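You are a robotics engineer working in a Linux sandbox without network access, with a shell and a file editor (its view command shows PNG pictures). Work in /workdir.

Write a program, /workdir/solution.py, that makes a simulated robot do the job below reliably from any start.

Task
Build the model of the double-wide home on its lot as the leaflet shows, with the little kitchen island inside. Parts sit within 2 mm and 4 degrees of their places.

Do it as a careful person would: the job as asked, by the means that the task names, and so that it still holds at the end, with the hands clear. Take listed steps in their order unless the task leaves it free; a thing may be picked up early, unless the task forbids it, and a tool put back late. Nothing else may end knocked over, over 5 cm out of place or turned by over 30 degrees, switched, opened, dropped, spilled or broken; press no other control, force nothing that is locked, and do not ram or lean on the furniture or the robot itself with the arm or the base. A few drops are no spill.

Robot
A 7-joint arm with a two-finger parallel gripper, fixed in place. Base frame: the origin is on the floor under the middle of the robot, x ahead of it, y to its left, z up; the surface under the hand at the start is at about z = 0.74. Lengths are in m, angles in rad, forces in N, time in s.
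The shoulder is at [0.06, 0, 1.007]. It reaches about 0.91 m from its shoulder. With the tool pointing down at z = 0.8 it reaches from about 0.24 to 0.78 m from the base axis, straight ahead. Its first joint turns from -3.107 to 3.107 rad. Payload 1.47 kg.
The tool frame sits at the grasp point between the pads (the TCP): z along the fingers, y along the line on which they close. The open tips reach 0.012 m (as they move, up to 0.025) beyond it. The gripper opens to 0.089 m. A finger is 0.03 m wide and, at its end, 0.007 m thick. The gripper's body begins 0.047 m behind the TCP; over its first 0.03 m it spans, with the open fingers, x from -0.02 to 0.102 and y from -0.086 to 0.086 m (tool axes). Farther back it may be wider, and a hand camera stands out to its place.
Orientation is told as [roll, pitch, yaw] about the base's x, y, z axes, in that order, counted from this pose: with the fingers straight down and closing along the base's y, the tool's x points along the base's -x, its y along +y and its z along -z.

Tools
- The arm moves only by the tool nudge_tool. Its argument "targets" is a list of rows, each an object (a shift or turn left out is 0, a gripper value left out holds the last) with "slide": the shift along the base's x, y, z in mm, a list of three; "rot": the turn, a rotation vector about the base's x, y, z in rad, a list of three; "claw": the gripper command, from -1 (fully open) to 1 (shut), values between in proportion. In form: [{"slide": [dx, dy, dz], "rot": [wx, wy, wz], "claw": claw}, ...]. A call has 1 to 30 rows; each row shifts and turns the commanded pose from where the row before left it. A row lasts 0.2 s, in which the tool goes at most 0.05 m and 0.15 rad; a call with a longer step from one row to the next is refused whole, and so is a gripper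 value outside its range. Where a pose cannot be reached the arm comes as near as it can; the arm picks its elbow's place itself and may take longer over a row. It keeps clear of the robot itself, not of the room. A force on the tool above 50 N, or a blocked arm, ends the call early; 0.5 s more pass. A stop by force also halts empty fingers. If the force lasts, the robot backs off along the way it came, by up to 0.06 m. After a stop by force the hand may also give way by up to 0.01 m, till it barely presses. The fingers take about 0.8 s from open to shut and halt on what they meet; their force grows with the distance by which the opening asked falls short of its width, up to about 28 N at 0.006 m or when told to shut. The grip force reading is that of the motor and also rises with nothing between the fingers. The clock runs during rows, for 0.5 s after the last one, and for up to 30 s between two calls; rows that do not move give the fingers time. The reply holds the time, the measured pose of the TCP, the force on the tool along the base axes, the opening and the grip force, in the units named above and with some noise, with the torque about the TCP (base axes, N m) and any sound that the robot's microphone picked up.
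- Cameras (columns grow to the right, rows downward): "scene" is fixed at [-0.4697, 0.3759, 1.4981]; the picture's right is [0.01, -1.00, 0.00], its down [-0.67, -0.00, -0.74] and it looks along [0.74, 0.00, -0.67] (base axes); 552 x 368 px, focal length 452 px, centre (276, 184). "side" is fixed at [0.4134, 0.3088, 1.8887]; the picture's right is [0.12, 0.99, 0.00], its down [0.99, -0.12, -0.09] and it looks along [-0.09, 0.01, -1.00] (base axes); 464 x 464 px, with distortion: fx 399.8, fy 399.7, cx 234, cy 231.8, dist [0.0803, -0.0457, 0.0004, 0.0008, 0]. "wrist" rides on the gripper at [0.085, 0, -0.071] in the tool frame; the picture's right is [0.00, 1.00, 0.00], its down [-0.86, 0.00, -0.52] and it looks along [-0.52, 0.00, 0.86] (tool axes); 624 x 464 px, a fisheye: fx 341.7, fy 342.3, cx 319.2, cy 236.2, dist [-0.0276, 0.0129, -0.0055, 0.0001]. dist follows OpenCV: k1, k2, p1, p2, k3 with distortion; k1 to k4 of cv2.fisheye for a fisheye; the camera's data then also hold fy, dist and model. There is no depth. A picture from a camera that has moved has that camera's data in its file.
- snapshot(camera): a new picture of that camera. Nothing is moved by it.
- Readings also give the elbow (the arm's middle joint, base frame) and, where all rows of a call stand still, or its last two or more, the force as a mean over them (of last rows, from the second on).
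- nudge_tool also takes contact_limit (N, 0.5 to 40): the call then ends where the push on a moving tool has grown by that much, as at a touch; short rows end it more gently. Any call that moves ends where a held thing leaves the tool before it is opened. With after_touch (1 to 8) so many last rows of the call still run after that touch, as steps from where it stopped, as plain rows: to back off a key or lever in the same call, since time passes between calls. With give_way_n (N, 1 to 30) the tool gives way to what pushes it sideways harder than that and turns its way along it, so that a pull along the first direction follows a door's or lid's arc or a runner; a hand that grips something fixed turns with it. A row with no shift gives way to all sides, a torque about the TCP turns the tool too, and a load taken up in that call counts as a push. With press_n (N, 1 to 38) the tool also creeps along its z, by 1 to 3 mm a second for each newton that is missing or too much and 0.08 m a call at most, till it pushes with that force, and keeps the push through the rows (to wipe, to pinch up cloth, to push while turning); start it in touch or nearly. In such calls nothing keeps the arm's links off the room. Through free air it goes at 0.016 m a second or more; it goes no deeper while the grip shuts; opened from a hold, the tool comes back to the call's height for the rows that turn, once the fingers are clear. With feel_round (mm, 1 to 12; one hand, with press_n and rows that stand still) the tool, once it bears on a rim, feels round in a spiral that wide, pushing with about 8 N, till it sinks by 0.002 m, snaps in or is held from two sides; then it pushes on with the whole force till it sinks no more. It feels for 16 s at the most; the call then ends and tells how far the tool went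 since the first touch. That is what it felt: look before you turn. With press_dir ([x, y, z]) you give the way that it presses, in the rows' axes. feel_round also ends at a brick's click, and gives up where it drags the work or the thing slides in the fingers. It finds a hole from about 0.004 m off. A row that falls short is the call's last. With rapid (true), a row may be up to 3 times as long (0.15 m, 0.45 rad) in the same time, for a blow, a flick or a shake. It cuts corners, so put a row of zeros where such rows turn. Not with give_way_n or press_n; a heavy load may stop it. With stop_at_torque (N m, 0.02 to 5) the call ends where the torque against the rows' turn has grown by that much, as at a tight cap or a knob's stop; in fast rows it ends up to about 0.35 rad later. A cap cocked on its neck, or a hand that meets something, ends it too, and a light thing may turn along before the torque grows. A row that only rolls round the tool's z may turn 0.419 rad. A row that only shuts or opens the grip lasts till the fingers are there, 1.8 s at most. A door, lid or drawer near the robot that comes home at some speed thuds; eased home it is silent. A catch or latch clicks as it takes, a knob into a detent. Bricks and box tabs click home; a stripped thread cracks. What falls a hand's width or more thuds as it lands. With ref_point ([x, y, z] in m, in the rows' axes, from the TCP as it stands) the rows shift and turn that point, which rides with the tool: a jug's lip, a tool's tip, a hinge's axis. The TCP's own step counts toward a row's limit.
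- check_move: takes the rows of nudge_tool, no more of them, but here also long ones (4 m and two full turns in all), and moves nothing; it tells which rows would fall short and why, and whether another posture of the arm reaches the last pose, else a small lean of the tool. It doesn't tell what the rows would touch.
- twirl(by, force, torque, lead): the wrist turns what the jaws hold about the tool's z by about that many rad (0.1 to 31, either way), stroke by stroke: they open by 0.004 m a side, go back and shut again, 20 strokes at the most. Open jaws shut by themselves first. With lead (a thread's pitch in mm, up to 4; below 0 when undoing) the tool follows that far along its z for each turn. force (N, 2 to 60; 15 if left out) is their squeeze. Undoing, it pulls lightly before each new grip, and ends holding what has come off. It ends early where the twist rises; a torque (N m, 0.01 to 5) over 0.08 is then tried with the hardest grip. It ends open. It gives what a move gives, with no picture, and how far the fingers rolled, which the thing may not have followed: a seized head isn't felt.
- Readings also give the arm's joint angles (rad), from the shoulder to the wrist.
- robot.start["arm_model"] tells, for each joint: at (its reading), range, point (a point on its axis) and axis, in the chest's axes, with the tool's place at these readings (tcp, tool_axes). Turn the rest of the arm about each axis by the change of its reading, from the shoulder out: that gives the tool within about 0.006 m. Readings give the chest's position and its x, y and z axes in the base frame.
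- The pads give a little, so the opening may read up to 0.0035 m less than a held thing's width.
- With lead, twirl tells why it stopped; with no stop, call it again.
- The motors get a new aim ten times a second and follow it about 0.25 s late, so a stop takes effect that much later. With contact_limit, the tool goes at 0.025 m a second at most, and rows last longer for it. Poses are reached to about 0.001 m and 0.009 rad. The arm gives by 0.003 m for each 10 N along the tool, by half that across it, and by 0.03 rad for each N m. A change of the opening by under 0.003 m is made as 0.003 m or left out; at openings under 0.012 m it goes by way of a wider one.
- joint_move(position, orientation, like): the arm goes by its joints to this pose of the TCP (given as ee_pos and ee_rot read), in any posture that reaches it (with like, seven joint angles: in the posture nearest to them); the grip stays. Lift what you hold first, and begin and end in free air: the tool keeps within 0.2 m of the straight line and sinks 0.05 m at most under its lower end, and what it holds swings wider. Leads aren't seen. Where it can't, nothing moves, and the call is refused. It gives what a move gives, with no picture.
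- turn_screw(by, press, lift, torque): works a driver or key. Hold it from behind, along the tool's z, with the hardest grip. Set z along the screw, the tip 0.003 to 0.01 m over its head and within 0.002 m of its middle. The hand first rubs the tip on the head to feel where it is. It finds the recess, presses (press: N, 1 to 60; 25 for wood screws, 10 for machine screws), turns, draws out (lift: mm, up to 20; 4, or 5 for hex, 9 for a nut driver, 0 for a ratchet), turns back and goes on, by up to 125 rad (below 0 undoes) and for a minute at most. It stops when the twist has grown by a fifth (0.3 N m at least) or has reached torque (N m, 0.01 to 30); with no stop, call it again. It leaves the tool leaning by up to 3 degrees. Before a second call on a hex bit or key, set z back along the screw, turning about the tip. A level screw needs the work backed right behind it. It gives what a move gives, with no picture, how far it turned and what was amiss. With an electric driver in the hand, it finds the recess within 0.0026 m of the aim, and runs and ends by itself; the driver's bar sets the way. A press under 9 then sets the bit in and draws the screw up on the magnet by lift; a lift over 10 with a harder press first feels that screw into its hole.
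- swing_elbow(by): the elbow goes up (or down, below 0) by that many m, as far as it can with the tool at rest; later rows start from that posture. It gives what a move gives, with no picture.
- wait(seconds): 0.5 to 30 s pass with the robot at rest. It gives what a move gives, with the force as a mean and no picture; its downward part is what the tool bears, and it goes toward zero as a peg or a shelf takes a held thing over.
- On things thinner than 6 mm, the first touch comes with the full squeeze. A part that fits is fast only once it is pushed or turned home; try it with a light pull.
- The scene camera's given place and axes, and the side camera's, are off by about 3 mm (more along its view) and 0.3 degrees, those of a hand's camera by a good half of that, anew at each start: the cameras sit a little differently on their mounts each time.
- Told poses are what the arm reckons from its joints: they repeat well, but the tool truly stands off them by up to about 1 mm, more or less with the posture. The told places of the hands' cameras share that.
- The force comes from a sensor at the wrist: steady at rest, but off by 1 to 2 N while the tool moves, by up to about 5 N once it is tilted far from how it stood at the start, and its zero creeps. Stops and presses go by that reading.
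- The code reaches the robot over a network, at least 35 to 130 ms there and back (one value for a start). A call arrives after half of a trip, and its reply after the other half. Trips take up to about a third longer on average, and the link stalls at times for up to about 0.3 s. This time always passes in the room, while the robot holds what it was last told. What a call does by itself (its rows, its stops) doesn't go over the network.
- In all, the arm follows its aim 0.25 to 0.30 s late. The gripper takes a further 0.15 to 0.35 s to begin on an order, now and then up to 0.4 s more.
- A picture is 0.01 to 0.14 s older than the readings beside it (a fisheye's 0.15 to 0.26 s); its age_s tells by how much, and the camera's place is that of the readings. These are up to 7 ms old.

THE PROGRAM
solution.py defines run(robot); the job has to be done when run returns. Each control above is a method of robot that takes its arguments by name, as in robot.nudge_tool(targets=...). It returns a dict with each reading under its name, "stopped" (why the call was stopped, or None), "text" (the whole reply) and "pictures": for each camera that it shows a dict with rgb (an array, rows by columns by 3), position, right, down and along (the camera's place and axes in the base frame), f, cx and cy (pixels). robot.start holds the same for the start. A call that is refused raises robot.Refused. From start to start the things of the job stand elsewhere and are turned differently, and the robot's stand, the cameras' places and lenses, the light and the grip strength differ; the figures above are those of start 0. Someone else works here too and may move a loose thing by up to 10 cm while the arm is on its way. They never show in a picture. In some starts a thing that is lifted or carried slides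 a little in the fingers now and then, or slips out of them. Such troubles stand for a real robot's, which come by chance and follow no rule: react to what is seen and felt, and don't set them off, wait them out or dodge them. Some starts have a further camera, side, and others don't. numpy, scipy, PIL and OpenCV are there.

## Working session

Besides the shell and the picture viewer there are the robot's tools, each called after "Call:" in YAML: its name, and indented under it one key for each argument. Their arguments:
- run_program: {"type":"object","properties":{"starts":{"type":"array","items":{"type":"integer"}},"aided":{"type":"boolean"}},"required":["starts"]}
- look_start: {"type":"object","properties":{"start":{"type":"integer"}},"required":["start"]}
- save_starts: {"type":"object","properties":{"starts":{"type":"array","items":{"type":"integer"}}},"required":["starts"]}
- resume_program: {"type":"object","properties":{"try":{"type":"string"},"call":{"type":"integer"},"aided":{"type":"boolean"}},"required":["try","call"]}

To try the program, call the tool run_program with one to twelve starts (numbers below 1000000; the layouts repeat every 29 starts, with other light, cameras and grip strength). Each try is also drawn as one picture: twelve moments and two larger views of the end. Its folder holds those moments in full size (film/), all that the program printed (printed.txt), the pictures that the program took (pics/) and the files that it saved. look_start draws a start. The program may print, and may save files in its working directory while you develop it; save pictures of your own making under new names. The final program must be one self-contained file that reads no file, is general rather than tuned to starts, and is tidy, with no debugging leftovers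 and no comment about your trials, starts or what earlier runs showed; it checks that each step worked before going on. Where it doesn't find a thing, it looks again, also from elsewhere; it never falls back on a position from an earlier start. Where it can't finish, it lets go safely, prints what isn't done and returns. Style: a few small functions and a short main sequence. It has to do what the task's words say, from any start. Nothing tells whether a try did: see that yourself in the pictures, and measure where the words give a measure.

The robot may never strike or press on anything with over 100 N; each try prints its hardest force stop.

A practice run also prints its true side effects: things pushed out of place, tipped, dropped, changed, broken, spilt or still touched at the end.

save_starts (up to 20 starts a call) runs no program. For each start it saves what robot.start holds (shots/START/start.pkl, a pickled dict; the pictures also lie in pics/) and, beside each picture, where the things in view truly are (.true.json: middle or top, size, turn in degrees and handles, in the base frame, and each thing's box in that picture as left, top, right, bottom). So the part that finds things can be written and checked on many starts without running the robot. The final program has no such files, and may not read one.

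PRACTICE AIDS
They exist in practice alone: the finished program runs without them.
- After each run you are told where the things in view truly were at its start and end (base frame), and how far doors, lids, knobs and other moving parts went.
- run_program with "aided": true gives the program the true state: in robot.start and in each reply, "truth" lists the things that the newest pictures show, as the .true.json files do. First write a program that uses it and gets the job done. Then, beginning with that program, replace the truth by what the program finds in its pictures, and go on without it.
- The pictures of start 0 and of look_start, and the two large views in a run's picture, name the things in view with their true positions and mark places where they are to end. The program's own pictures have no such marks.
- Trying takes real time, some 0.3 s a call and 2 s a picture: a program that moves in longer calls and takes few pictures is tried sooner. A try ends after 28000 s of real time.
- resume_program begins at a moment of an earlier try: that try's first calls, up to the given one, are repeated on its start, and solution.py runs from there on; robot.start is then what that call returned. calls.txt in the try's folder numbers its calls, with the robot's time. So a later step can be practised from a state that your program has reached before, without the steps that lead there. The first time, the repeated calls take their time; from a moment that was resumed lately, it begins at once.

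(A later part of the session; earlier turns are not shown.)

```bash
cd /workdir; cat src/40_arm.py src/50_plan.py
```

```text
# ---------------------------------------------------------------- the arm

SHOULDER = np.array([60.0, 0.0, 1007.0])
LINKS = [(0, 0, 0), (-90, 0, 0), (90, 0, 293), (90, 52.5, 0), (90, 77.5, 342.5), (90, 0, 0), (-90, 76, 247)]
JOINT_LOW = np.array([-3.0, -1.98, -3.0, 0.0, -3.0, -1.6, -3.0])
JOINT_HIGH = np.array([3.0, 2.0, 3.0, 3.11, 3.0, 3.05, 3.0])
DOWN = np.diag([-1.0, 1.0, -1.0, 1.0])
WIDEST = 88.8
MAST = np.array([-100.0, 170.0])
POLE = obstacle(np.eye(4), lathe(*MAST, (TABLE, 62), (1700, 62)))
COLUMN = obstacle(np.eye(4), lathe(*SHOULDER[:2], (TABLE, 72), (1060, 72)))


def about(axis, angle):
    """Rotation matrices about x (0) or z (2), for one angle or many."""
    c, s = np.cos(angle), np.sin(angle)
    o, l = 0 * c, 0 * c + 1
    rows = [l, o, o, o, c, -s, o, s, c] if axis == 0 else [c, -s, o, s, c, o, o, o, l]
    return np.stack(rows, -1).reshape(*np.shape(angle), 3, 3)


def link_frames(q):
    """Origin and axes of each link, the tool last, for one posture or many."""
    p, R, frames = SHOULDER, np.eye(3), []
    for i, (turn, a, d) in enumerate(LINKS):
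        p = p + R[..., 0] * a
        R = R @ about(0, np.radians(turn)) @ about(2, np.pi - q[..., i] if i == 3 else q[..., i])
        p = p + R[..., 2] * d
        frames.append((p, R))
    return frames


def tool_at(q):
    return frame(*link_frames(q)[6])


def postures(tool):
    """Joint angles that give this tool pose, in closed form for many angles of the last joint."""
    q7 = np.tile(np.linspace(-2.99, 2.99, 300), 2)
    square = about(0, np.pi / 2)
    R6 = tool[:3, :3] @ about(2, -q7) @ square
    v = np.einsum('nji,nj->ni', R6, SHOULDER - tool[:3, 3] + 247 * tool[:3, 2] + 76 * R6[:, :, 0])
    upper, fore = np.hypot(52.5, 293), np.hypot(77.5, 342.5)
    with np.errstate(invalid='ignore'):
        q4 = np.arccos((upper ** 2 + fore ** 2 - (v * v).sum(1)) / (2 * upper * fore))
        q4 -= np.arctan2(52.5, 293) + np.arctan2(77.5, 342.5)
        v5 = (about(2, -q4) @ [-52.5, -293, 0] - [77.5, -342.5, 0]) @ square
        q6 = np.arcsin(v5[:, 2] / np.hypot(v[:, 0], v[:, 1]))
    q6 = np.r_[q6[:300], np.pi - q6[300:]] - np.arctan2(v[:, 1], v[:, 0])
    R56 = square @ about(2, q6)
    u = np.einsum('nij,nj->ni', R56, v)
    q5 = np.arctan2(v5[:, 1], v5[:, 0]) - np.arctan2(u[:, 1], u[:, 0])
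    R3 = R6 @ np.swapaxes(square @ about(2, q4) @ square @ about(2, q5) @ R56, 1, 2)
    q1, q3 = np.arctan2(R3[:, 1, 2], R3[:, 0, 2]), np.arctan2(R3[:, 2, 1], -R3[:, 2, 0])
    q2 = np.arccos(np.clip(R3[:, 2, 2], -1, 1))
    q = np.vstack([np.stack([q1 + k * np.pi, q2 * (1 - 2 * k), q3 + k * np.pi, np.pi - q4, q5, q6, q7], 1) for k in (0, 1)])
    q = (q + np.pi) % (2 * np.pi) - np.pi
    return q[((q > JOINT_LOW) & (q < JOINT_HIGH)).all(1)]


def awkwardness(q):
    """Zero for an arm that lies in one upright plane, with its joints far from their ends and its elbow off the mast."""
    from_mast = norm(link_frames(q)[3][0][..., :2] - MAST, axis=-1)
    near_ends = np.maximum(abs(q[..., 3:] - [1.65, 0, 0.75, 0]) - [1.25, 1.4, 1.85, 2.85], 0) @ [3, 2, 2, 2]
    return abs(q[..., 2]) + 0.4 * abs(q[..., 4]) + near_ends + 0.03 * np.maximum(175 - from_mast, 0)


def tip(opening):
    """How far the finger tips reach beyond the tool frame."""
    return np.sqrt(55 ** 2 - (opening / 2 - 9) ** 2) - 29.9


def hand_balls(*openings):
    """Balls (x, y, z, radius) in the tool frame that fill the fingers at these openings, the gripper and the camera."""
    side = [(0, 24, -102, 34), (0, 12, -135, 40)] + [(x, y, -59, 12) for x in (-8, 8) for y in (8, 26)]
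    for opening in openings:
        half, end = opening / 2, tip(opening)
        side += [(x, half + r, end - up, r) for up, r in ((3, 3.5), (9, 4.4), (17, 5.2), (26, 6.2), (36, 7.2))
                 for x in np.linspace(r - 15.5, 15.5 - r, 5)]
        side += [(x, half + 12, end - 48, 12) for x in (-7, 7)] + [(0, half + 17, end - 66, 19), (0, half + 29, end - 64, 13)]
    middle = [(88, 0, -76, 20), (55, 0, -92, 16), (-44, 0, -108, 28), (0, 0, -180, 45), (0, 0, -240, 55)]
    return np.vstack([side, np.array(side) * [1, -1, 1, 1], middle])


def hand_shape(opening):
    """What may hide things from the wrist camera, in the tool frame."""
    y, z = opening / 2, tip(opening)
    solids = [box(-38, 38, -52, 52, -150, -62)]
    for side in (1, -1):
        solids.append(bar(-16, 16, (y + 3, z), (y + 8, z), (y + 3, z - 42), (y + 20, z - 42)) * [1, side, 1])
        solids.append(bar(-19, 19, (y + 3, z - 36), (y + 20, z - 36), (y + 36, z - 58), (y + 30, z - 72),
                          (10, -90), (10, -70)) * [1, side, 1])
    return [Solid(corners) for corners in solids]


def forearm_room(q, obstacles):
    """How far the forearm keeps from the obstacles in each posture."""
    frames = link_frames(q)
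    (elbow, _), (wrist, _) = frames[3], frames[5]
    return clearance(elbow[:, None] + (wrist - elbow)[:, None] * np.linspace(0, 1, 6)[:, None], 72, obstacles)


def room(q, balls, obstacles):
    """For each posture, how far the forearm and these balls at the tool keep from the robot's stand and from each obstacle."""
    p, R = link_frames(q)[6]
    hand, radii = p[:, None] + balls[:, :3] @ np.swapaxes(R, 1, 2), balls[:, 3]
    gaps = [np.minimum(clearance(hand, radii, [one]), forearm_room(q, [one])) for one in (POLE, *obstacles)]
    return np.stack([clearance(hand, radii, [COLUMN]), *gaps], 1)


def posture(tool, obstacles, like=None):
    """The handiest posture for a tool pose that has room and is near to like, above all at the elbow; None if there is none."""
    q = postures(tool)
    cost = awkwardness(q)
    if like is not None:
        cost += 2 * (abs(q - like).max(1, initial=0) - 0.7).clip(0) + 2.5 * abs(q - like)[:, 2]
    q, cost = q[cost < 3], cost[cost < 3]
    gap = forearm_room(q, [POLE, *obstacles])
    return q[np.where(gap > 5, cost - gap / 50, np.inf).argmin()] if (gap > 5).any() else None


def between(a, b, step):
    """Postures from a to b such that no part of the arm goes much more than step from one to the next."""
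    n = int(abs(b - a) @ [600, 600, 400, 400, 250, 250, 130] / step) + 2
    return a + (b - a) * np.linspace(0, 1, n)[:, None]


def route(start, goal, balls, obstacles):
    """The lowest chain of postures from start to goal whose straight links keep clear, or None.

    Only near its ends may it be as close to an obstacle as they are.
    """
    stops, ways = [start, goal], [(0, 0), (70, 0), (150, 0), (250, 0), (70, 70), (70, -70), (130, 130), (130, -130)]
    for q, up, (back, aside) in itertools.product((start, goal), (0, 30, 70, 140, 260), ways):
        x, y = unit(SHOULDER[:2] - tool_at(q)[:2, 3])
        stops.append(posture(flat(x * back - y * aside, y * back + x * aside, up) @ tool_at(q), obstacles, q) if up or back else None)
    stops = np.array([q for q in stops if q is not None])
    places, ends = link_frames(stops)[6][0], room(stops[:2], balls, obstacles)

    def is_clear(q):
        away = norm(link_frames(q)[6][0][:, None] - places[:2], axis=2)
        return (room(q, balls, obstacles) >= (ends - 1 + away[..., None] / 25).min(1).clip(max=12)).all(1)

    queue, done, free = [(0.0, 0.0, [0])], set(), np.flatnonzero(is_clear(stops))
    while queue:
        _, cost, path = heapq.heappop(queue)
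        here = path[-1]
        if here in done or len(path) > 1 and not is_clear(between(*stops[path[-2:]], 12)).all():
            continue
        if here == 1:
            return stops[path]
        done.add(here)
        for k in free:
            more = cost + 40 + norm(places[k] - places[here]) + 2 * abs(places[k, 2] - places[here, 2])
            heapq.heappush(queue, (more + norm(places[k] - places[1]), more, path + [k]))
    return None


class Arm:
    """The robot's controls in mm and poses, with the latest readings and the pose that the tool is aimed at."""

    def __init__(self, robot):
        self.robot, self.aim, self.width = robot, None, 0.0
        self.note(robot.start)

    def note(self, reply):
        """Takes in the readings. The width is that of what the fingers are meant to hold."""
        turn = Rotation.from_euler('xyz', reply['ee_rot']).as_matrix()
        self.tool = frame(1000 * np.array(reply['ee_pos']), turn) @ DOWN
        self.q = np.array(reply['joint angles'])
        self.opening = 1000 * reply['opening']
        self.stopped = reply.get('stopped')
        if self.aim is None or self.stopped or norm((self.aim - self.tool)[:3, 3]) > 5:
            self.aim = self.tool
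        if self.width and (self.opening < self.width / 2 or 'left the tool' in (self.stopped or '')):
            self.width = 0.0
            raise Slipped('it slipped out of the fingers')

    def swing(self, q):
        """Goes straight by the joints to this posture, in shorter steps where a long one is refused."""
        tool, span, reply = tool_at(q), abs(q - self.q).max(), None
        angles = Rotation.from_matrix((tool @ DOWN)[:3, :3]).as_euler('xyz')
        if span < 1.5:
            with contextlib.suppress(self.robot.Refused):
                reply = self.robot.joint_move(position=(tool[:3, 3] / 1000).tolist(), orientation=angles.tolist(), like=q.tolist())
        if reply is None and span > 0.3:
            self.swing((self.q + q) / 2)
            return self.swing(q)
        if reply is None:
            raise Failed('the arm refuses the move')
        self.aim = tool
        self.note(reply)
        if self.stopped or norm((tool - self.tool)[:3, 3]) > 15 or abs(q - self.q)[3:].max() > 0.6:
            raise Failed('the arm did not get there')

    def slide(self, goal, step=25.0, **limits):
        """Goes straight to this tool pose, by rows of at most step."""
        shift = goal[:3, 3] - self.aim[:3, 3]
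        turn = Rotation.from_matrix(goal[:3, :3] @ self.aim[:3, :3].T).as_rotvec()
        n = int(np.clip(np.ceil(max(norm(shift) / step, norm(turn) / 0.1)), 1, 30))
        self.aim = goal
        self.note(self.robot.nudge_tool(targets=[{'slide': (shift / n).tolist(), 'rot': (turn / n).tolist()}] * n, **limits))

    def press(self, force, **search):
        """Bears straight down with this force."""
        self.note(self.robot.nudge_tool(targets=[{}] * 5, press_n=force, press_dir=[0, 0, -1], **search))
        self.aim = self.tool

    def rise(self, height, step=25.0):
        self.slide(flat(z=height) @ self.aim, step)

    def open(self, opening):
        self.width = 0.0
        self.note(self.robot.nudge_tool(targets=[{'claw': float(np.clip(1 - 2 * opening / WIDEST, -1, 1))}]))

    def picture(self, grain):
        """The mean of as many of the wrist camera's pictures as it takes to bring their grain down to this."""
        self.note(self.robot.wait(seconds=0.5))
        images = []
        for _ in range(6):
            shot = self.robot.snapshot(camera='wrist')['pictures']['wrist']
            images.append(shot['rgb'])
            mean = np.mean(images, 0, np.float32)
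            if graininess(mean) < grain:
                break
        return {**shot, 'rgb': mean}
# ---------------------------------------------------------------- choosing a grip

SPARE = 10.0
CRUISE = 115.0
RETREAT = 30.0
Move = collections.namedtuple('Move', 'cost reach grip width goal', defaults=[None] * 4)


def slab(height):
    """The table with a layer of this height on it."""
    return obstacle(flat(z=TABLE), block(2000, 2000, -100, height))


def placed(tools, balls):
    """The centres of the tool's balls for many poses of it."""
    return tools[:, None, :3, 3] + balls[:, :3] @ np.swapaxes(tools[:, :3, :3], 1, 2)


def aloft(tool, balls, height=CRUISE):
    """The tool raised till all its balls are at this height over the table."""
    return flat(z=max(TABLE + height - (apply(tool, balls[:, :3])[:, 2] - balls[:, 3]).min(), 0)) @ tool


def load_balls(part, grip):
    """Balls on a part's edges, in the frame of the tool that holds it."""
    P = apply(inv(grip), part.shape.points[::len(part.shape.points) // 80])
    return np.c_[P, np.full(len(P), 2.0)]


def lean(tools):
    return np.arccos(np.clip(-tools[..., 2, 2], -1, 1))


def grips(part, rolls):
    """The ways to hold a part where it lies: tool poses in its frame before and after the fingers close, widths and costs.

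    Deep, central grips are best. A hand that is rolled to one side gets to tight places, but tips the part as it closes.
    """
    found = []
    ways = itertools.product((0, np.pi), np.arange(36) * np.pi / 18, (0, -4, 4, -9, 9, -16, 16, -24, 24), range(-2, 17, 2))
    flip, pitch, shift, depth = np.array(list(ways)).T
    for centre, axis, width, extra in part.holds:
        base = Rotation.align_vectors([axis], [[0, 1, 0]])[0]
        tools = twists(np.c_[np.zeros((len(flip), 3)), (base * Rotation.from_euler('zy', np.c_[flip, pitch])).as_rotvec()])
        tools[:, :3, 3] = centre + tools[:, :3, 0] * shift[:, None] + tools[:, :3, 2] * (depth - tip(width))[:, None]
        keep = lean(part.pose @ tools) < 1.1
        tools, pivot = tools[keep], flat(z=tip(width) - 5)
        pad = np.array(list(itertools.product((width / 2 - 1.2, 1.2 - width / 2), range(-12, 13, 4), np.arange(0.5, 24, 2))))
        touching = part.shape.distance(placed(tools, pad[:, [1, 0, 2]] * [1, 1, -1] + [0, 0, tip(width)])) < 0
        area, overlap = (how(np.split(touching * what, 2, 1), 2).min(0) for how, what in ((np.sum, 8), (np.max, pad[:, 2])))
        cost = abs(shift[keep]) / 12 - np.log(area.clip(25, 250) / 250) / 2 + (18.5 - overlap).clip(0) / 15 + (width < 6) / 2 + extra
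        for roll in rolls:
            tilt = roll * min(0.1, 1.8 / width)
            good = (area > 20) & (overlap - abs(tilt) * width / 2 > 2.4) & (abs(roll) * lean(part.pose @ tools) < 1.5)
            reaches = tools[good] @ pivot @ twist([0, 0, 0, tilt, 0, 0]) @ inv(pivot)
            found.append((reaches, tools[good], np.full(good.sum(), width), cost[good] + 2 * bool(roll) + abs(roll) / 3))
    return [np.concatenate(column) for column in zip(*found)]


def leeway(tools, widths, things, steps, enough, bulk=1.0):
    """How far the open hand keeps from the things when it goes back along its fingers and up by each of the steps."""
    gap = np.where(lean(tools) < 1.1, enough, 0)
    for width in set(widths):
        balls = hand_balls(width + SPARE, width + 5)
        for back, up in steps:
            todo = (widths == width) & (gap > 1)
            if todo.any():
                centres = placed(tools[todo] @ flat(z=-back), balls) + [0, 0, up]
                gap[todo] = np.minimum(gap[todo], clearance(centres, balls[:, 3] * bulk, things, enough))
    return gap


def snugness(tools, widths, part):
    """The cost of how near the open hand comes to the part that it is to hold."""
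    gap = leeway(part.pose @ tools, widths, [part], ((0, 0), (15, 0), (RETREAT, 0), (RETREAT, 25), (RETREAT, 70)), 3.0)
    return np.where(gap > 1.2, (2.2 - gap).clip(0), np.inf)


def difficulty(tools, widths, things):
    """The cost of bringing the hand to each of these poses among the things, and up from it; infinite where it does not fit."""
    gap = leeway(tools, widths, things, ((0, 0), (0, 12), (0, 30), (0, 70), (15, 0), (RETREAT, 0), (RETREAT, 30), (RETREAT, 80)), 15.0, 1.15)
    return 2.5 * lean(tools) + np.where(gap > 1, 1.2 / gap.clip(1), np.inf)


def approach(tool, balls, obstacles, height=CRUISE):
    """The postures above this tool pose and at it, or None if the arm does not get there."""
    low = posture(tool, obstacles)
    high = None if low is None else posture(aloft(tool, balls, height), obstacles, low)
    return None if high is None or room(np.array([high, low]), balls, []).min() < 8 else np.array([high, low])


def strain(tool, balls, obstacles):
    """The cost of the arm's postures above this tool pose and at it; infinite if it does not get there."""
    q = approach(tool, balls, obstacles)
    return np.inf if q is None else awkwardness(q).max() + (15 - forearm_room(q, obstacles).min()) / 10


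def plan(part, goals, things, rolls=range(-3, 4)):
    """The best move that takes the part to one of the goals.

    The finger tips may just touch the table. A small part may be let go a little above it, where leaning fingers get no lower.
    """
    reaches, tools, widths, costs = grips(part, rolls)
    for tool in part.shunned:
        costs += 1.2 * (norm(tools[:, :3, :3] - tool[:3, :3], axis=(1, 2)) < 0.3)
    things, leans = [slab(-1.5), *things], np.min([np.full(len(tools), np.inf)] + [lean(goal @ tools) for goal in goals], 0)
    least = np.where(leans < 1.1, costs + 2.5 * (lean(part.pose @ reaches) + leans), np.inf)
    best, strains = Move(np.inf), {}
    on_table = all(apply(goal, part.shape.corners)[:, 2].min() < TABLE + 1 for goal in goals)

    def strain_at(place, tool, width):
        key = place.tobytes(), tool[:3, :3].round(2).tobytes()
        if key not in strains:
            strains[key] = strain(place @ tool, np.vstack([load_balls(part, tool), hand_balls(width)]), things)
        return strains[key]

    for batch in np.array_split(np.argsort(least), len(least) // 100 + 1):
        batch = batch[least[batch] < best.cost]
        taking = costs[batch] + difficulty(part.pose @ reaches[batch], widths[batch], things)
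        batch, taking = batch[taking < best.cost], taking[taking < best.cost]
        taking += snugness(reaches[batch], widths[batch], part)
        batch, taking = batch[taking < best.cost], taking[taking < best.cost]
        for goal, lift in itertools.product(goals, (0, 6, 12) if part.small and on_table else (0,)):
            for k, cost in zip(batch, taking + lift / 4 + difficulty(flat(z=lift) @ goal @ tools[batch], widths[batch], things)):
                for place, tool in ((part.pose, reaches[k]), (flat(z=lift) @ goal, tools[k])):
                    cost += strain_at(place, tool, widths[k]) if cost < best.cost else 0
                if cost < best.cost:
                    best = Move(cost, reaches[k], tools[k], widths[k], goal)
    return best


def free_places(part, rest, table, things):
    """For each of several headings, the pose in which the part would have most room when it rests steadily like this."""
    P, corners = load_balls(part, np.eye(4))[::2], apply(rest, part.shape.corners)
    if ConvexHull(corners[corners[:, 2] < 1.5, :2]).equations[:, 2].max() > -1.5:
        return []
    spots, places = twists(np.array([(x, y, 0, 0, 0, 0) for x in range(-500, 421, 20) for y in range(-300, -39, 20)])), []
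    for yaw in np.arange(8) * np.pi / 4:
        poses = spots @ flat(yaw=yaw) @ rest
        x, y, _ = np.moveaxis(placed(poses, P), -1, 0)
        gaps = np.minimum(clearance(placed(table @ poses, P), 0, things, 70.0), np.min([x + 540, 450 - x, y + 345], (0, 2)))
        remote = abs(norm((table @ poses)[:, :2, 3] - SHOULDER[:2], axis=1) - 480) + 3 * np.maximum(poses[:, 1, 3] + 120, 0)
        best = np.where(gaps > 12, gaps - remote / 10, -np.inf).argmax()
        places += [table @ poses[best]] if gaps[best] > 12 else []
    return places


def stepping_stones(part, places, goals, things, limit=np.inf):
    """Those of the places from which the part gets to one of the goals at about the least cost, and below the limit."""
    costs = [plan(part.at(place), goals, things, [0]).cost for place in places]
    return [place for place, cost in zip(places, costs) if cost < min(limit, min(costs) + 1)]


def next_move(part, table, things):
    """The best next move of a part.

    If no good grip takes it to its seat, it is put down on a free place: upright, or else as few moves from that as can be.
    """
    things = [thing for thing in things if thing is not part]
    direct = plan(part, part.seats(), things)
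    if direct.cost > 5:
        upright, *others = [free_places(part, rest, table, things) for rest in part.rests()]
        goals = stepping_stones(part, upright, part.seats(), things, direct.cost - 1.5)
        for _ in range(4):
            move = plan(part, goals, things)
            if move.cost < np.inf:
                return move
            if direct.cost == np.inf:
                goals = [place for places in others for place in stepping_stones(part, places, goals, things)]
    return direct


def move_aside(part, table, things):
    """The best move that takes a part from where it is in the way to a free place."""
    places = [place for rest in part.rests() for place in free_places(part, rest, table, things)]
    return plan(part, places, [thing for thing in things if thing is not part])


def plan_drag(part, things):
    """The best way to draw a low part into the open with the shut fingers on its top. It may follow only half of the way."""
    things, corners = [thing for thing in things if thing is not part], apply(part.pose, part.shape.corners)
    top, best = corners[corners[:, 2] > corners[:, 2].max() - 1].mean(0), Move(np.inf)
    strokes, P = ring(0, 0, 0, 30, 24), apply(part.pose, part.shape.points)
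    gaps = np.array([clearance(P + share * strokes[:, None], 0, things, 40.0) for share in (0, 0.25, 0.5, 1)])
    k = gaps.sum(0).argmax()
    has_flat_top = part.shape.distance(apply(inv(part.pose), ring(*top - [0, 0, 1], 3))).max() < 0
    if top[2] > TABLE + 20 or not has_flat_top or gaps[2:, k].min() < gaps[0, k] + 5:
        return best
    tools = np.array([flat(*top + [0, 0, 3], yaw) @ pitched(pitch) @ DOWN @ flat(x=15 * np.sign(pitch), z=-tip(0))
                      for yaw in np.arange(24) * np.pi / 12 for pitch in np.arange(-4, 5) * 0.17])
    costs = sum(difficulty(frame(share * strokes[k]) @ tools, np.zeros(len(tools)), things) for share in (0, 0.5, 1))
    for tool, cost in zip(tools, costs):
        for shift in (np.eye(4), frame(strokes[k])):
            cost += strain(shift @ tool, hand_balls(0), things) if cost < best.cost else 0
        if cost < best.cost:
            best = Move(cost, inv(part.pose) @ tool, goal=frame(strokes[k]) @ part.pose)
    return best
```

```bash
cd /workdir; cat src/60_site.py
```

```text
# ---------------------------------------------------------------- moving about and looking

GRAIN = 3.6


class Site:
    """What is known of the table and the things on it, with the arm's ways to move and to look there."""

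    def __init__(self, robot):
        self.arm = Arm(robot)
        self.mount = inv(self.arm.tool) @ camera_pose(robot.start['pictures']['wrist'])
        self.correction, self.white, self.table = np.eye(4), None, None
        self.lot, self.leaflet = Thing('lot', lot_shape()), Thing('leaflet', leaflet_shape())
        self.parts, self.fixtures = kit(self.lot), [slab(310)]
        self.held = self.grip = None

    def things(self):
        return [thing for thing in (self.lot, self.leaflet, *self.parts) if thing.pose is not None]

    def built(self):
        return [self.lot] + [part for part in self.parts if part.seated()]

    def to_do(self):
        return [part for part in self.parts if not part.seated()]

    def topmost(self):
        """The parts that are built in and have no other resting on them."""
        built = self.built()[1:]
        return [part for part in built
                if not any(other.centre()[2] > part.centre()[2] + 3 and intrusion(part, [other]) > -1 for other in built)]

    def neighbours(self, part, radius=130):
        """The other loose parts that lie near a part, the nearest first."""
        loose = [other for other in self.to_do() if other.pose is not None and other is not part]
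        gaps = {other: other.shape.distance(apply(inv(other.pose), part.centre())) for other in loose}
        return sorted((other for other in loose if gaps[other] < radius), key=gaps.get)

    def on_table(self, P):
        """At which of these spots a part may lie."""
        x, y, _ = apply(inv(self.table), P).T
        return (abs(x) < 750) & (-380 < y) & (y < 90)

    def balls(self):
        hand = hand_balls(self.arm.opening)
        return np.vstack([load_balls(self.held, self.grip), hand]) if self.arm.width else hand

    def cruise(self):
        """The height at which the hand and its load clear all parts."""
        lying = [part for part in self.parts if part.pose is not None and not (self.arm.width and part is self.held)]
        return max([CRUISE] + [apply(part.pose, part.shape.corners)[:, 2].max() - TABLE + 20 for part in lying])

    def climb(self, more=0.0):
        high = aloft(self.arm.aim, self.balls(), self.cruise() + more)
        if high[2, 3] > self.arm.tool[2, 3] + 3:
            self.arm.slide(high)

    def travel(self, goal):
        """Goes to this posture over everything on the table. A load goes by short, slow steps, so that it is not flung if it slips."""
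        self.climb()
        stops = route(self.arm.q, goal, self.balls(), [slab(self.cruise() - 20)] + self.fixtures)
        if stops is None:
            raise Failed('there is no free way')
        for q in stops[1:]:
            steps = int(norm((tool_at(q) - self.arm.tool)[:3, 3]) / 50) if self.arm.width else 0
            for step in np.linspace(self.arm.q, q, steps + 2)[1:]:
                self.arm.swing(step)

    def go_above(self, tool):
        """Goes to above this tool pose. A load is carried along the lawn, not over the house."""
        stops = approach(tool, self.balls(), self.fixtures, self.cruise())
        if stops is None:
            raise Failed('the place is out of reach')
        lot, high = self.lot.pose, tool_at(stops[0])
        here, there = (inv(lot) @ self.arm.tool)[:2, 3], (inv(lot) @ high)[:2, 3]
        turnings = np.clip([here[0], there[0]], -190, 190)
        for x in turnings if self.arm.width and np.ptp(turnings) > 60 else []:
            q = posture(frame(lot[:3, :2] @ ([x, -50] - there)) @ high, self.fixtures, stops[0])
            if q is not None and norm([x, -50] - there) > 40 and room(q[None], self.balls(), self.fixtures).min() > 12:
                self.travel(q)
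        self.travel(stops[0])

    def look(self, grain=GRAIN):
        shot = self.arm.picture(grain)
        if self.arm.width:
            self.held.pose = self.arm.tool @ inv(self.grip)
        white = np.array([1.35, 1.27, 1.16]) * shot['rgb'].mean() if self.white is None else self.white
        return Picture(shot, self.arm.tool, self.arm.opening, self.correction, white)

    def look_at(self, spot, distance, side, lean=0.0, grain=GRAIN):
        """Takes a picture of a spot from above, with the camera on about this side of the hand and leaning that way."""
        obstacles, distance = [slab(self.cruise() - 20)] + self.fixtures, distance + self.cruise() - CRUISE
        for farther, more, turn in itertools.product((0, 50), (0, -0.2, 0.2, -0.45, 0.45), (0, 0.5, -0.5, 1, -1)):
            camera = flat(*spot[:2], TABLE, side + turn) @ pitched(lean + more) @ flat(z=distance + farther) @ DOWN @ flat(yaw=-np.pi / 2)
            q = posture(camera @ inv(self.mount), obstacles)
            if q is not None and awkwardness(q) < 1.3 and room(q[None], self.balls(), obstacles).min() > 12:
                with contextlib.suppress(Failed):
                    self.travel(q)
                    return self.look(grain)
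        return None

    def look_round(self, spot, distance, grain=GRAIN):
        """Pictures of a spot from three sides."""
        back = heading(self.table) + np.pi / 2
        pictures = [self.look_at(spot, distance, back + turn, lean, grain) for turn, lean in ((1.3, 0.4), (0, 0), (-1.3, 0.4))]
        if not any(pictures):
            raise Failed('the camera does not get there')
        return list(filter(None, pictures))


def find_lot(site):
    """Finds the lot and the leaflet behind it from high up, and returns the pictures taken."""
    pictures = []
    for (reach, lean), azimuth in itertools.product(((350, 0.15), (430, -0.05), (450, 0.15)), (0.4, -0.3, 1.1, 0, 0.75, -1.1, 1.9)):
        picture = site.look_at(SHOULDER + apply(flat(yaw=azimuth), np.array([reach, 0, 0])), 470, azimuth, lean)
        if picture and site.lot.pose is None:
            identify([site.lot], [picture], [], within(SHOULDER, 800))
        if picture and site.lot.pose is not None:
            concrete = apply(site.lot.pose, np.vstack([stripe(-55, 55, y, 12) for y in (0, 40, 85)]))
            if site.white is None and picture.shows(concrete).any():
                site.white = picture.white = np.median(picture.sample(picture.project(concrete))[picture.shows(concrete)], 0)
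            pictures.append(picture)
            identify([site.leaflet], [picture], [site.lot], within(site.lot.centre(), 450))
        if site.leaflet.pose is not None:
            return pictures
    raise Failed('the lot and its leaflet are not in sight')


def find_fixtures(site, pictures):
    """The leaflet's stand, the table's rim and the window beyond it. The rim is behind the stand, where the pictures show it."""
    rim = Thing('rim', rim_shape(), flat(*site.leaflet.pose[:2, 3], TABLE, heading(site.leaflet.pose)) @ flat(y=49))
    support, move = fit([rim], pictures, (0.01, 12, 0.01, 1e-4, 1e-4, 0.02), site.things(), rim.pose) if pictures else (0, None)
    rim.pose = move @ rim.pose if support > 0.5 else rim.pose
    window = obstacle(rim.pose, box(-2000, 2000, 63, 500, 0, 1000), box(-2000, 2000, 47, 500, 0, 68))
    return [obstacle(site.leaflet.pose, bar(-210, 210, (-47, 0), (47, 0), (3, 300), (8, 300))), rim, window]


def survey(site):
    """Finds the lot, the leaflet and the parts, and measures how the camera sits on the hand."""
    site.arm.rise(max(1100 - site.arm.tool[2, 3], 0))
    pictures = find_lot(site)
    site.fixtures = find_fixtures(site, [])
    site.table = site.leaflet.pose @ flat(x=(inv(site.leaflet.pose) @ site.lot.pose)[0, 3])
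    back = heading(site.table) + np.pi / 2
    pictures += [site.look_at(site.lot.centre(), 270, back + turn, 0.3) for turn in (np.pi / 2, -np.pi / 2)]
    views = [site.look_at(apply(site.table, np.array([x, -140, 0])), 290, back) for x in (-440, -250, 250, 410)]
    pictures, views = list(filter(None, pictures)), list(filter(None, views))
    site.correction = calibrate(site.lot, pictures + views, [site.leaflet])
    for picture in views:
        picture.pose = picture.told @ site.correction
    identify(site.parts, views, site.things(), site.on_table)
    site.fixtures = find_fixtures(site, views)
    search(site, site.arm.tool[:3, 3])


def sight_building(site, picture, about):
    """Fits the lot and all that is built on it to the picture, best of all about some pose, and tells whether they are there."""
    built, level = site.built(), flat(*site.lot.pose[:2, 3], TABLE, heading(site.lot.pose)) @ inv(site.lot.pose)
    for thing in built:
        thing.pose = level @ thing.pose
    best, move = 0.0, None
    for shift in (2, 6, 12):
        if best < 0.7:
            support, trial = fit(built, [picture], (shift, shift, 1, 0.004, 0.004, shift / 200), site.things(), level @ about)
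            best, move = (support, trial) if support > best + 0.03 else (best, move)
    for thing in built * bool(best > 0.5):
        thing.pose = move @ thing.pose
    return best > 0.5


def check_lot(site, pictures):
    """Brings the place of the lot up to date, if the pictures show enough of it."""
    picture = max(pictures, key=lambda picture: picture.share(site.lot, site.things()))
    if picture.share(site.lot, site.things()) > 0.25 and not sight_building(site, picture, site.lot.pose):
        built, before = site.built()[1:], site.lot.pose
        identify([site.lot], pictures, [site.leaflet], within(site.lot.centre(), 300))
        for part in built:
            part.pose = site.lot.pose @ inv(before) @ part.pose


def is_there(site, part, pictures):
    """Whether the pictures leave no doubt that the part is about where it was. A loose part is fitted to them."""
    share, k = max((picture.share(part, site.things()) * (norm(picture.pose[:3, 3] - part.centre()) < 420), k)
                   for k, picture in enumerate(pictures))
    if share < (0.2 if part.seated() else 0.1):
        return True
    slack, pivot = sliding(part, 0.7 if part.seated() else 2)
    support, move = fit([part], [pictures[k]], slack, site.things(), pivot)
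    if part.seated():
        return support > 0.5
    seen = part.at(move @ part.pose)
    if min(support, lengthwise(seen, pictures[k], [thing for thing in site.things() if thing is not part])) < 0.37:
        return False
    part.pose = seen.pose
    return True


def best_sighting(site, part, pictures, allowed, guesses):
    """The score and the pose of the part's clearest sighting in the pictures, with some guessed poses among those tried."""
    known = site.things()
    views, guesses = [View(picture, known) for picture in pictures], [part.at(pose) for pose in guesses]
    found = [(judge(guess, views, known, True), guess) for guess in guesses] + sightings(part, views, known, allowed, True)
    return max(((score, seen.pose) for score, seen in found), key=lambda sighting: sighting[0], default=(0, None))


def settle(part, pose):
    """Takes a sighting for the part's pose, and makes it exact if that is in a seat or upright on the table."""
    part.pose = pose
    if part.seated():
        part.pose = min(part.seats(), key=part.offset)
    elif pose[2, 2] > 0.996 and abs(pose[2, 3] - TABLE) < 3:
        part.pose = flat(*pose[:2, 3], TABLE, heading(pose))


def locate(site, part, pictures):
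    """Looks in the pictures for a part that may lie anyhow, and makes sure of it in finer ones. Returns its best sighting."""
    part.pose, seats = None, part.seats()[:2] if part.holder in site.built() else []
    score, pose = best_sighting(site, part, pictures, site.on_table, seats)
    if score > part.shape.sure / 2:
        spot = part.at(pose).centre()
        pictures = site.look_round(spot, 240, 0.7 * GRAIN)
        score, pose = best_sighting(site, part, pictures, within(spot, 40 + 1.3 * part.shape.high[0]), [pose, *seats])
    if score > part.shape.sure:
        settle(part, pose)
    return score, pose


def search(site, near):
    """Looks for the parts whose place is not known, all over the table, beginning near a spot.

    Where a part is nowhere seen clearly, the best of its fairly clear sightings counts.
    """
    spots, seen = apply(site.table, np.array(list(itertools.product((-450, -230, 0, 210, 400), (-220, -80), (0,))))), []
    for spot in sorted(spots, key=lambda spot: norm((spot - near)[:2])):
        missing = [part for part in site.parts if part.pose is None]
        with contextlib.suppress(Failed):
            pictures = missing and site.look_round(spot, 270)
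            seen += [(*locate(site, part, pictures), part) for part in missing]
    for score, pose, part in sorted(seen, key=lambda sighting: -sighting[0]):
        if part.pose is None and score > 0.78 * part.shape.sure:
            settle(part, pose)


def take_stock(site, spot):
    """Checks all that is round a spot, and finds the parts that are not where they were.

    A part may only be hidden by another, so the missing ones are looked for first and the built ones are checked last.
    """
    pictures = site.look_round(spot, 270)
    check_lot(site, pictures)
    doubted = {part: None for part in site.parts if part.pose is None}
    doubted.update({part: part.pose for part in site.to_do() if part.pose is not None and not is_there(site, part, pictures)})
    for part in doubted:
        part.pose = None
    for part, pose in doubted.items():
        part.pose = pose
        if pose is None or not is_there(site, part, pictures):
            locate(site, part, pictures)
    search(site, spot)
    for part in reversed(site.topmost()):
        if all(other.pose is not None for other in site.parts) and not is_there(site, part, pictures):
            locate(site, part, pictures)
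            search(site, spot)
```

```bash
cd /workdir; cat src/70_job.py; cat dev/ends.py; cat dev/build.py
```

```text
# ---------------------------------------------------------------- handling a part

def descend(arm, tool, way=(0, 0, 1)):
    """Goes onto the line that runs this way through a tool pose, then along it to the pose or to a touch just before it."""
    start = frame(np.multiply(way, (arm.aim - tool)[:3, 3] @ way)) @ tool
    if norm((start - arm.aim)[:3, 3]) > 1.5:
        arm.slide(start)
    arm.slide(tool, 5, contact_limit=4)
    if arm.stopped and norm((tool - arm.tool)[:3, 3]) > 2.5:
        raise Failed('the hand met something on its way')


def reach_for(site, part, reach, opening):
    """Brings the hand to a pose in the part's frame, and looks on the way whether the part and its neighbours are still there."""
    arm, back = site.arm, reach @ flat(z=-RETREAT)

    def sight():
        picture = site.look()
        for other in [part, *site.neighbours(part)]:
            if not is_there(site, other, [picture]):
                other.pose = None
                raise Failed(f'the {other.name} is not where it was')

    site.climb()
    arm.open(opening)
    site.go_above(part.pose @ back)
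    sight()
    descend(arm, part.pose @ back)
    sight()
    descend(arm, part.pose @ reach, arm.aim[:3, 2])
    touched = arm.stopped
    sight()
    short = (part.pose @ reach - arm.tool)[:3, 3]
    if norm(short) > 4:
        raise Failed('the fingers are not at it')
    if norm(short) > 0.7 and not touched:
        arm.slide(frame(short) @ arm.aim, contact_limit=4)


def pick(site, part, move):
    """Takes the part up with the grip of this move."""
    arm = site.arm
    site.held, site.grip = part, move.grip
    reach_for(site, part, move.reach, move.width + SPARE)
    miss = untwist(inv(part.pose @ move.reach) @ arm.tool)
    site.grip = move.grip @ twist(miss * [1, 0, 1, 0, 1, 0])
    arm.open(0)
    if not -4 < arm.opening - move.width < 2:
        part.pose = None
        raise Failed('the fingers did not close on it')
    arm.width = arm.opening
    arm.rise(15, 5)


def release(site):
    arm = site.arm
    site.held.pose = arm.tool @ inv(site.grip)
    arm.open(arm.opening + SPARE)
    arm.slide(arm.aim @ flat(z=-RETREAT), 5)


def at_same_height(part, move, picture):
    """The move of a part that looks the same in the picture, but leaves it as high as it is."""
    centre = apply(move, part.centre())
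    ray = centre - picture.pose[:3, 3]
    return frame(ray * (part.centre() - centre)[2] / ray[2]) @ move


def sight_load(site, picture):
    """Measures how the held part sits in the fingers, where it may have slid, and tells whether it is still about there.

    The picture does not tell how far off a tiny part is, so that is taken to be as deep in the fingers as it was.
    """
    tool, part = site.arm.tool, site.held
    level = tool @ pitched(np.arctan2(-tool[2, 0], -tool[2, 2]))
    support, move = fit([part], [picture], (0.3, 0.4, 0.08, 0.003, 0.001, 0.003), site.things(), tool)
    better, slip = fit([part], [picture], (2.5, 0.4, 4, 0.003, 0.07, 0.003), site.things(), level)
    if better > support + 0.08:
        support, move = better, at_same_height(part, slip, picture) if part.shape.high.max() < 20 else slip
    if support > 0.4:
        site.grip = inv(move @ part.pose) @ tool
    return support > 0.4


def insert(site, part, which):
    """Brings the held part to this one of its seats, pushes it home and lets go.

    Each new try keeps farther from the part next to it. A small part that touches a little early has slid down in the fingers.
    """
    arm = site.arm

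    def above(height, aside=0.0):
        return frame(site.lot.pose[:3, :3] @ [0, aside, height]) @ part.seats()[which] @ site.grip

    def height():
        return (arm.tool - above(0))[2, 3]

    def sight():
        picture = site.look()
        if not sight_building(site, picture, part.seats()[which]):
            raise Failed('the lot is not where it was')
        if part.holder is not site.lot:
            holder = part.holder.pose
            part.holder.pose = fit([part.holder], [picture], (0.4, 0.4, 0.2, 0.002, 0.002, 0.003), site.things(), holder)[1] @ holder
        if not sight_load(site, picture):
            raise Failed('it does not sit in the fingers as it did')

    site.go_above(above(0, part.aside))
    sight()
    descend(arm, above(part.hover, part.aside))
    sight()
    for aside in part.aside * np.arange(4) / 5:
        arm.slide(above(part.hover, aside), 2)
        sight()
        arm.slide(above(part.hover - 2, aside), 2)
        arm.slide(above(-2, aside), 1.2, contact_limit=3.5)
        if part.small and 1.2 < height() - part.depth < 6:
            site.grip = flat(z=height() - part.depth) @ site.grip
            continue
        for search in ({}, {'feel_round': 4}):
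            arm.press(5.5, **search)
            if height() < part.depth - 2:
                arm.press(9)
            if height() < (part.depth / 2 if part.small else 2):
                return release(site)
    raise Failed('it does not go home')


def check_seat(site, part, which):
    """Looks whether the part that was just let go sits in its seat. It cannot be any lower than that."""
    picture, part.pose = site.look(), flat(z=3) @ part.seats()[which]
    sight_building(site, picture, part.seats()[which])
    part.pose = part.seats()[which]
    support, move = fit([part], [picture], (2, 2, 2, 0.04, 0.02, 0.02), site.things(), part.pose)
    if apply(move, part.centre())[2] < part.centre()[2]:
        move = at_same_height(part, move, picture)
    if support < 0.48 or part.offset(move @ part.pose) > 2.6:
        part.pose = None
        raise Failed('it is not seen to sit in its seat')


def lower(site, place):
    """Lowers the held part towards this place till something touches, and tells how far above the place that is."""
    arm = site.arm
    sight_load(site, site.look())
    arm.slide(flat(z=15) @ place @ site.grip, 5, contact_limit=4)
    if not arm.stopped:
        arm.slide(flat(z=-8) @ place @ site.grip, 1.2, contact_limit=4)
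    return (arm.tool - place @ site.grip)[2, 3]


def set_down(site, place):
    site.go_above(place @ site.grip)
    if lower(site, place) > 20:
        raise Failed('the hand met something on its way')
    release(site)
    site.held.pose = place


def free_hand(site):
    """Lays down what the hand holds, on a free place if it gets to one, and goes up with the fingers open."""
    arm, part = site.arm, site.held
    if not arm.width and aloft(arm.aim, site.balls(), site.cruise() - 20)[2, 3] > arm.aim[2, 3]:
        arm.open(max(arm.opening + 4, 14))
        arm.slide(arm.aim @ flat(z=-RETREAT), 5)
    if arm.width:
        things = [thing for thing in site.things() + site.fixtures if thing is not part]
        places = np.array([place for rest in part.rests() for place in free_places(part, rest, site.table, things)]).reshape(-1, 4, 4)
        costs = difficulty(places @ site.grip, np.full(len(places), arm.width), [slab(0), *things]) - places[:, 2, 2]
        for k in np.argsort(costs + norm((places @ site.grip - arm.tool)[:, :3, :3], axis=(1, 2))):
            with contextlib.suppress(Failed):
                if arm.width and costs[k] < np.inf:
                    set_down(site, places[k])
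    if arm.width:
        pose = arm.tool @ inv(site.grip)
        lower(site, flat(z=TABLE - apply(pose, part.shape.corners)[:, 2].min()) @ pose)
        release(site)
    site.climb()
    arm.open(WIDEST)


def carry(site, part, move):
    """Picks the part up and puts it into its seat, or down on a free place."""
    which = np.argmin([norm(move.goal - seat) for seat in part.seats()])
    pick(site, part, move)
    if part.at(move.goal).seated():
        insert(site, part, which)
        check_seat(site, part, which)
    else:
        set_down(site, move.goal)


def drag(site, part, move):
    """Draws the part along the table with the shut fingers on its top, and looks where it has got to."""
    arm = site.arm
    reach_for(site, part, move.reach, 0)
    arm.slide(flat(z=-7) @ arm.aim, 1.2, contact_limit=3)
    arm.slide(frame((move.goal - part.pose)[:3, 3]) @ arm.aim, 3, press_n=4, press_dir=[0, 0, -1])
    arm.rise(6)
    part.pose = None
    free_hand(site)
    take_stock(site, move.goal[:3, 3])


# ---------------------------------------------------------------- the job

def advance(site, part):
    """Takes the part to its seat, or to a free place from which that will be easier.

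    Where it has no good grip, the parts next to it are taken out of its way, and then it is drawn into the open.
    """
    if part.pose is None:
        raise Failed('it is nowhere to be seen')
    things = site.things() + site.fixtures
    move = next_move(part, site.table, things)
    if move.cost > 7:
        stroke = plan_drag(part, things)
        stuck = move.goal is None and stroke.goal is None
        for neighbour in site.neighbours(part, 130 if stuck else 50):
            aside = move_aside(neighbour, site.table, things)
            if aside.cost < move.cost and (stuck or intrusion(part, [neighbour]) < -1):
                return carry(site, neighbour, aside)
        if stroke.goal is not None:
            return drag(site, part, stroke)
    if move.goal is None:
        locate(site, part, site.look_round(part.centre(), 270))
        raise Failed('there is no way to grip it')
    carry(site, part, move)


def recover(site, part, why):
    """Frees the hand after a mishap, and finds out where things now are. What it lays down is looked at anew."""
    print(f'{part.name}: {why}')
    spot, holding = site.arm.tool[:3, 3], site.arm.width
    if isinstance(why, Slipped):
        site.held.pose = None
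    elif site.held is part:
        part.shunned.append(site.grip)
    with contextlib.suppress(Failed):
        free_hand(site)
        if holding:
            locate(site, site.held, site.look_round(site.held.centre(), 270))
        take_stock(site, spot)


def build(site):
    """Works through the leaflet till a last look finds every part in its seat, or one part has had too many tries."""
    tries = {part: 0 for part in site.parts}
    while site.to_do() and max(tries.values()) < 12:
        part = site.to_do()[0]
        tries[part] += 6 if part.pose is None else 1
        try:
            advance(site, part)
            if not site.to_do():
                free_hand(site)
                take_stock(site, site.lot.centre())
        except Failed as why:
            recover(site, part, why)


def run(robot):
    site = Site(robot)
    try:
        survey(site)
        build(site)
    except Failed as why:
        print(f'Stopped: {why}')
    with contextlib.suppress(Failed):
        free_hand(site)
        site.climb(80)
    if site.to_do():
        print('Not built in:', ', '.join(part.name for part in site.to_do()))
# ends.py: judges the "truly, at the end" lines given on stdin against the model's layout
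import sys,re,numpy as np
EXP={'cream model section':(0,12.25,.784,0,360),'grey model section':(0,67.5,.784,180,360),'model island':(-40,12.25,.775,0,180),'cooler roof':(0,10.25,.813,0,360),'chimney roof':(0,69.5,.816,180,360),'ridge cap':(0,39.9,.819,0,180),'model porch':(30,-36.6,.76,0,180),'model stairway':(30,-69.2,.758,0,360),'porch canopy':(30,-36.6,.78,0,180),'yard sign':(-45.3,-85.75,.77,0,180),'model tree':(-106,-65.6,.79,0,1e-6)}
def judge(line):
    T=[(n.strip(),np.array(eval(p)),float(a)) for n,p,a in re.findall(r'([a-z \-]+?) middle (\[[^\]]*\]), turned (-?[\d.]+)',line)]
    _,o,a=next(t for t in T if t[0]=='model lot'); c,s=np.cos(np.radians(a)),np.sin(np.radians(a)); out=[]
    for n,p,y in T:
        d=1000*(p-o); x,yy=c*d[0]+s*d[1],-s*d[0]+c*d[1]
        e=(0,67.5 if yy>40 else 12.25,.758,0,180) if n=='model chassis' else EXP.get(n)
        if e: out.append((np.hypot(x-e[0],yy-e[1]),1000*abs(p[2]-e[2]),abs((y-a-e[3]+e[4]/2)%e[4]-e[4]/2),n))
    return len(out),*[f'{max(out,key=lambda r:r[k])[k]:.1f} {max(out,key=lambda r:r[k])[3]}' for k in range(3)]
for line in sys.stdin:
    if 'at the end (base' in line: print(judge(line))
import glob,sys
src='\n\n'.join(open(f).read() for f in sorted(glob.glob('/workdir/src/*.py')))
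open('/workdir/dev/core.py','w').write(src)
if len(sys.argv)>1:
    open('/workdir/solution.py','w').write(src+('' if sys.argv[1]=='final' else '\n\n'+open('/workdir/dev/'+sys.argv[1]).read()))
```

```bash
cd /workdir; ls runs | tail -12; ls runs/041_start2008 | head; cat dev/tv.sh; cat dev/w_log.py; cat runs/041_start2008/printed.txt | cut -c1-220 | tail -80
```

```text
039_start1003
039_start1021
040_start3
041_start1003
041_start2002
041_start2005
041_start2008
041_start2011
041_start2014
041_start2017
041_start2020
041_start2023
calls.txt
film
film.png
look000.pkl
look001.pkl
look002.pkl
look003.pkl
look004.pkl
look005.pkl
look006.pkl
#!/bin/bash
# tv.sh run [grep pattern]
cat $(ls -d /workdir/runs/$1* | tail -1)/trace.txt | sed 's/stopped in row \([0-9]*\): the force on the tool changed.*/TOUCH\1/; s/truth-est/T/; s/  */ /g; s/\[ /[/g; s/^\[\([0-9]*\) t[0-9]* c[0-9]*\]/\1/' | grep -E "${2:-.}"
# ---- development logging wrapper
import pickle as _pk, time as _tm, sys as _sys
np.set_printoptions(precision=2,suppress=True,linewidth=170)
_NAME={'back chassis':'model chassis','front chassis':'model chassis','grey section':'grey model section','cream section':'cream model section','island':'model island','porch':'model porch','stairway':'model stairway','canopy':'porch canopy','sign':'yard sign','tree':'model tree','lot':'model lot','leaflet':'model leaflet'}
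_G=dict(n=0,t=0,site=None,truth=None,reply=None,pic=-1)
_out=open('trace.txt','w')
def _by(k=2): return _sys._getframe(k).f_code.co_name
def _p(*a): print(f"[{_G['n']} t{_G['t']:.0f} c{_tm.process_time():.0f}]",*a,file=_out,flush=True)
class _Robot:
    def __init__(s,r): s.r=r; s.start=r.start; s.Refused=r.Refused
    def __getattr__(s,k):
        f=getattr(s.r,k)
        def g(**kw):
            try: r=f(**kw)
            except s.r.Refused as e: _p('REFUSED',k,str(e)[:200]); raise
            _G['n']+=1; _G['t']=r.get('time',_G['t']); _G['reply']=r
            if r.get('truth'): _G['truth']=r['truth']
            if k=='nudge_tool':
                rows=kw['targets']; sh=np.sum([x.get('slide',[0,0,0]) for x in rows],0)
                if r['stopped'] or 'claw' in rows[0] or 'feel_round' in kw or _by(4)=='drag': _p('   nudge',sh,np.round(rows[0].get('claw',0),2),'->',1000*np.array(r['ee_pos']),'F',np.array(r['wrist_force']),'op',round(1000*r['opening'],1),(r['stopped'] or '').replace('; the commanded pose is now the measured one',''),*[l[32:] for l in r['text'].split('\n') if l.startswith('the tool went')])
            elif r.get('stopped'): _p('  ',k,r['stopped'])
            t=r.get('text','')
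            for line in t.split('\n'):
                if any(w in line.lower() for w in('sound','heard','thud','click','microphone')): _p('   ',line[:150])
            return r
        return g
def _terr(th):
    c=[t for t in _G['truth'] or [] if t['name']==_NAME.get(th.name,th.name)]
    if not c or th.pose is None: return ''
    mid=apply(th.pose,(th.shape.low+th.shape.high)/2); t=min(c,key=lambda t:norm(1000*np.array(t['centre'])-mid))
    per=np.degrees(th.turn); return f"truth-est {(1000*np.array(t['centre'])-mid).round(1)} yaw {(t['yaw']-np.degrees(heading(th.pose))+per/2)%per-per/2:.1f} tilt {t['tilt']}/{np.degrees(np.arccos(th.pose[2,2].clip(-1,1))):.0f}"
_look=Site.look
def look(self,*a):
    p=_look(self,*a); _G['pic']+=1; _G['site']=self
    _pk.dump(dict(cam={**_G['reply']['pictures']['wrist'],'rgb':p.image.astype(np.float16)},tool=p.tool,opening=self.arm.opening,q=self.arm.q,correction=self.correction,white=p.white,truth=_G['truth'],poses={t.name:t.pose for t in self.things()},built=[t.name for t in self.built()],held=self.arm.width and self.held.name,grip=self.grip,table=self.table,by=_by()),open(f"look{_G['pic']:03d}.pkl",'wb'))
    x=''
    if self.arm.width and _G['truth']:
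        th=self.held; c=[t for t in _G['truth'] if t['name']==_NAME.get(th.name,th.name)]
        if c:
            mid=apply(th.pose,(th.shape.low+th.shape.high)/2); t=min(c,key=lambda t:norm(1000*np.array(t['centre'])-mid)); x=f"INHAND {(apply(inv(p.tool),1000*np.array(t['centre']))-apply(inv(_G['grip0']),(th.shape.low+th.shape.high)/2)).round(1)} tilt {t['tilt']}"
    _p(f"look {_G['pic']}",_by(),x); return p
Site.look=look
_fit=fit
def fit(things,pictures,slack,others,pivot):
    r=_fit(things,pictures,slack,others,pivot); by=_by()
    if by not in('judge',):
        d=untwist(inv(pivot)@r[1]@pivot); _p(f'   fit:{by} {things[0].name}+{len(things)-1} {r[0]:.2f} sh{pictures[0].share(things[0],others):.2f}',d[:3].round(1),(1000*d[3:]).round(),_terr(things[0].at(r[1]@things[0].pose)))
    return r
_best=best_sighting
def best_sighting(site,part,*a):
    r=_best(site,part,*a); _p(f'   SIGHT {part.name} {r[0]:.2f}',_terr(part.at(r[1]))); return r
_identify=identify
def identify(things,*a,**k):
    r=_identify(things,*a,**k)
    for t in things: _p('   identify',t.name,'-' if t.pose is None else t.pose[:3,3].round(),_terr(t))
    return r
_plan=plan
def plan(part,*a,**k):
    r=_plan(part,*a,**k)
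    if _by()=='next_move': _p('PLAN',part.name,f'{r.cost:.1f}','' if r.grip is None else f'w{r.width} at {r.grip[:3,3].round(1)} lean {np.degrees(lean(part.pose@r.reach)):.0f}/{np.degrees(lean(r.goal@r.grip)):.0f} skew {np.degrees(untwist(r.reach@inv(r.grip))[3:]).round()} head {np.degrees(heading(r.grip)):.0f} to {r.goal[2,:3].round(1)} {r.goal[:3,3].round()}')
    return r
_cal=calibrate
def calibrate(*a): X=_cal(*a); v=untwist(X); _p('CALIB',v[:3],1000*v[3:]); return X
_init=Failed.__init__
def _finit(self,*a): _init(self,*a); _p('FAILED',*a)
Failed.__init__=_finit
_slide=Arm.slide
def slide(self,goal,*a,**k):
    if _by()=='insert' and 'contact_limit' in k: _G['home']=goal[2,3]+2
    _slide(self,goal,*a,**k)
_press=Arm.press
def press(self,f,**k): a=self.tool[:3,3]; _press(self,f,**k); _p(f'   PRESS {f} {k} from {a[2]-_G["home"]:.1f} to {self.tool[2,3]-_G["home"]:.1f}',(self.tool[:3,3]-a)[:2].round(1))
Arm.press=press
Arm.slide=slide
_pick=pick
def pick(site,*a):
    try: _pick(site,*a); _p('PICKED miss',untwist(inv(a[1].grip)@site.grip)[:3].round(1),'op',site.arm.width-a[1].width)
    finally: _G['grip0']=site.grip
_take=take_stock
def take_stock(site,spot):
    _p('STOCK'); _take(site,spot); _p('STOCKED',[p.name for p in site.to_do()][:1],'missing',[p.name for p in site.parts if p.pose is None])
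_run=run
def run(robot):
    _run(_Robot(robot)); _p('END')
_swing=Arm.swing
def swing(self,q):
    a=self.q
    try: _swing(self,q)
    finally:
        if norm(link_frames(q)[3][0]-link_frames(self.q)[3][0])>25: _p('   SWING off',a,q,self.q)
Arm.swing=swing
_pd=plan_drag
def plan_drag(part,things):
    r=_pd(part,things)
    if r.goal is not None: _p('DRAG',f'c{r.cost:.1f} lean {np.degrees(lean(part.pose@r.reach)):.0f}',(inv(_G['site'].table)@part.pose)[:2,3].round(1),(inv(_G['site'].table)@(r.goal-part.pose))[:2,3].round(1))
    return r
back chassis: it slipped out of the fingers
grey section: it slipped out of the fingers
island: it slipped out of the fingers
chimney roof: there is no free way
stairway: the stairway is not where it was
sign: it slipped out of the fingers
```

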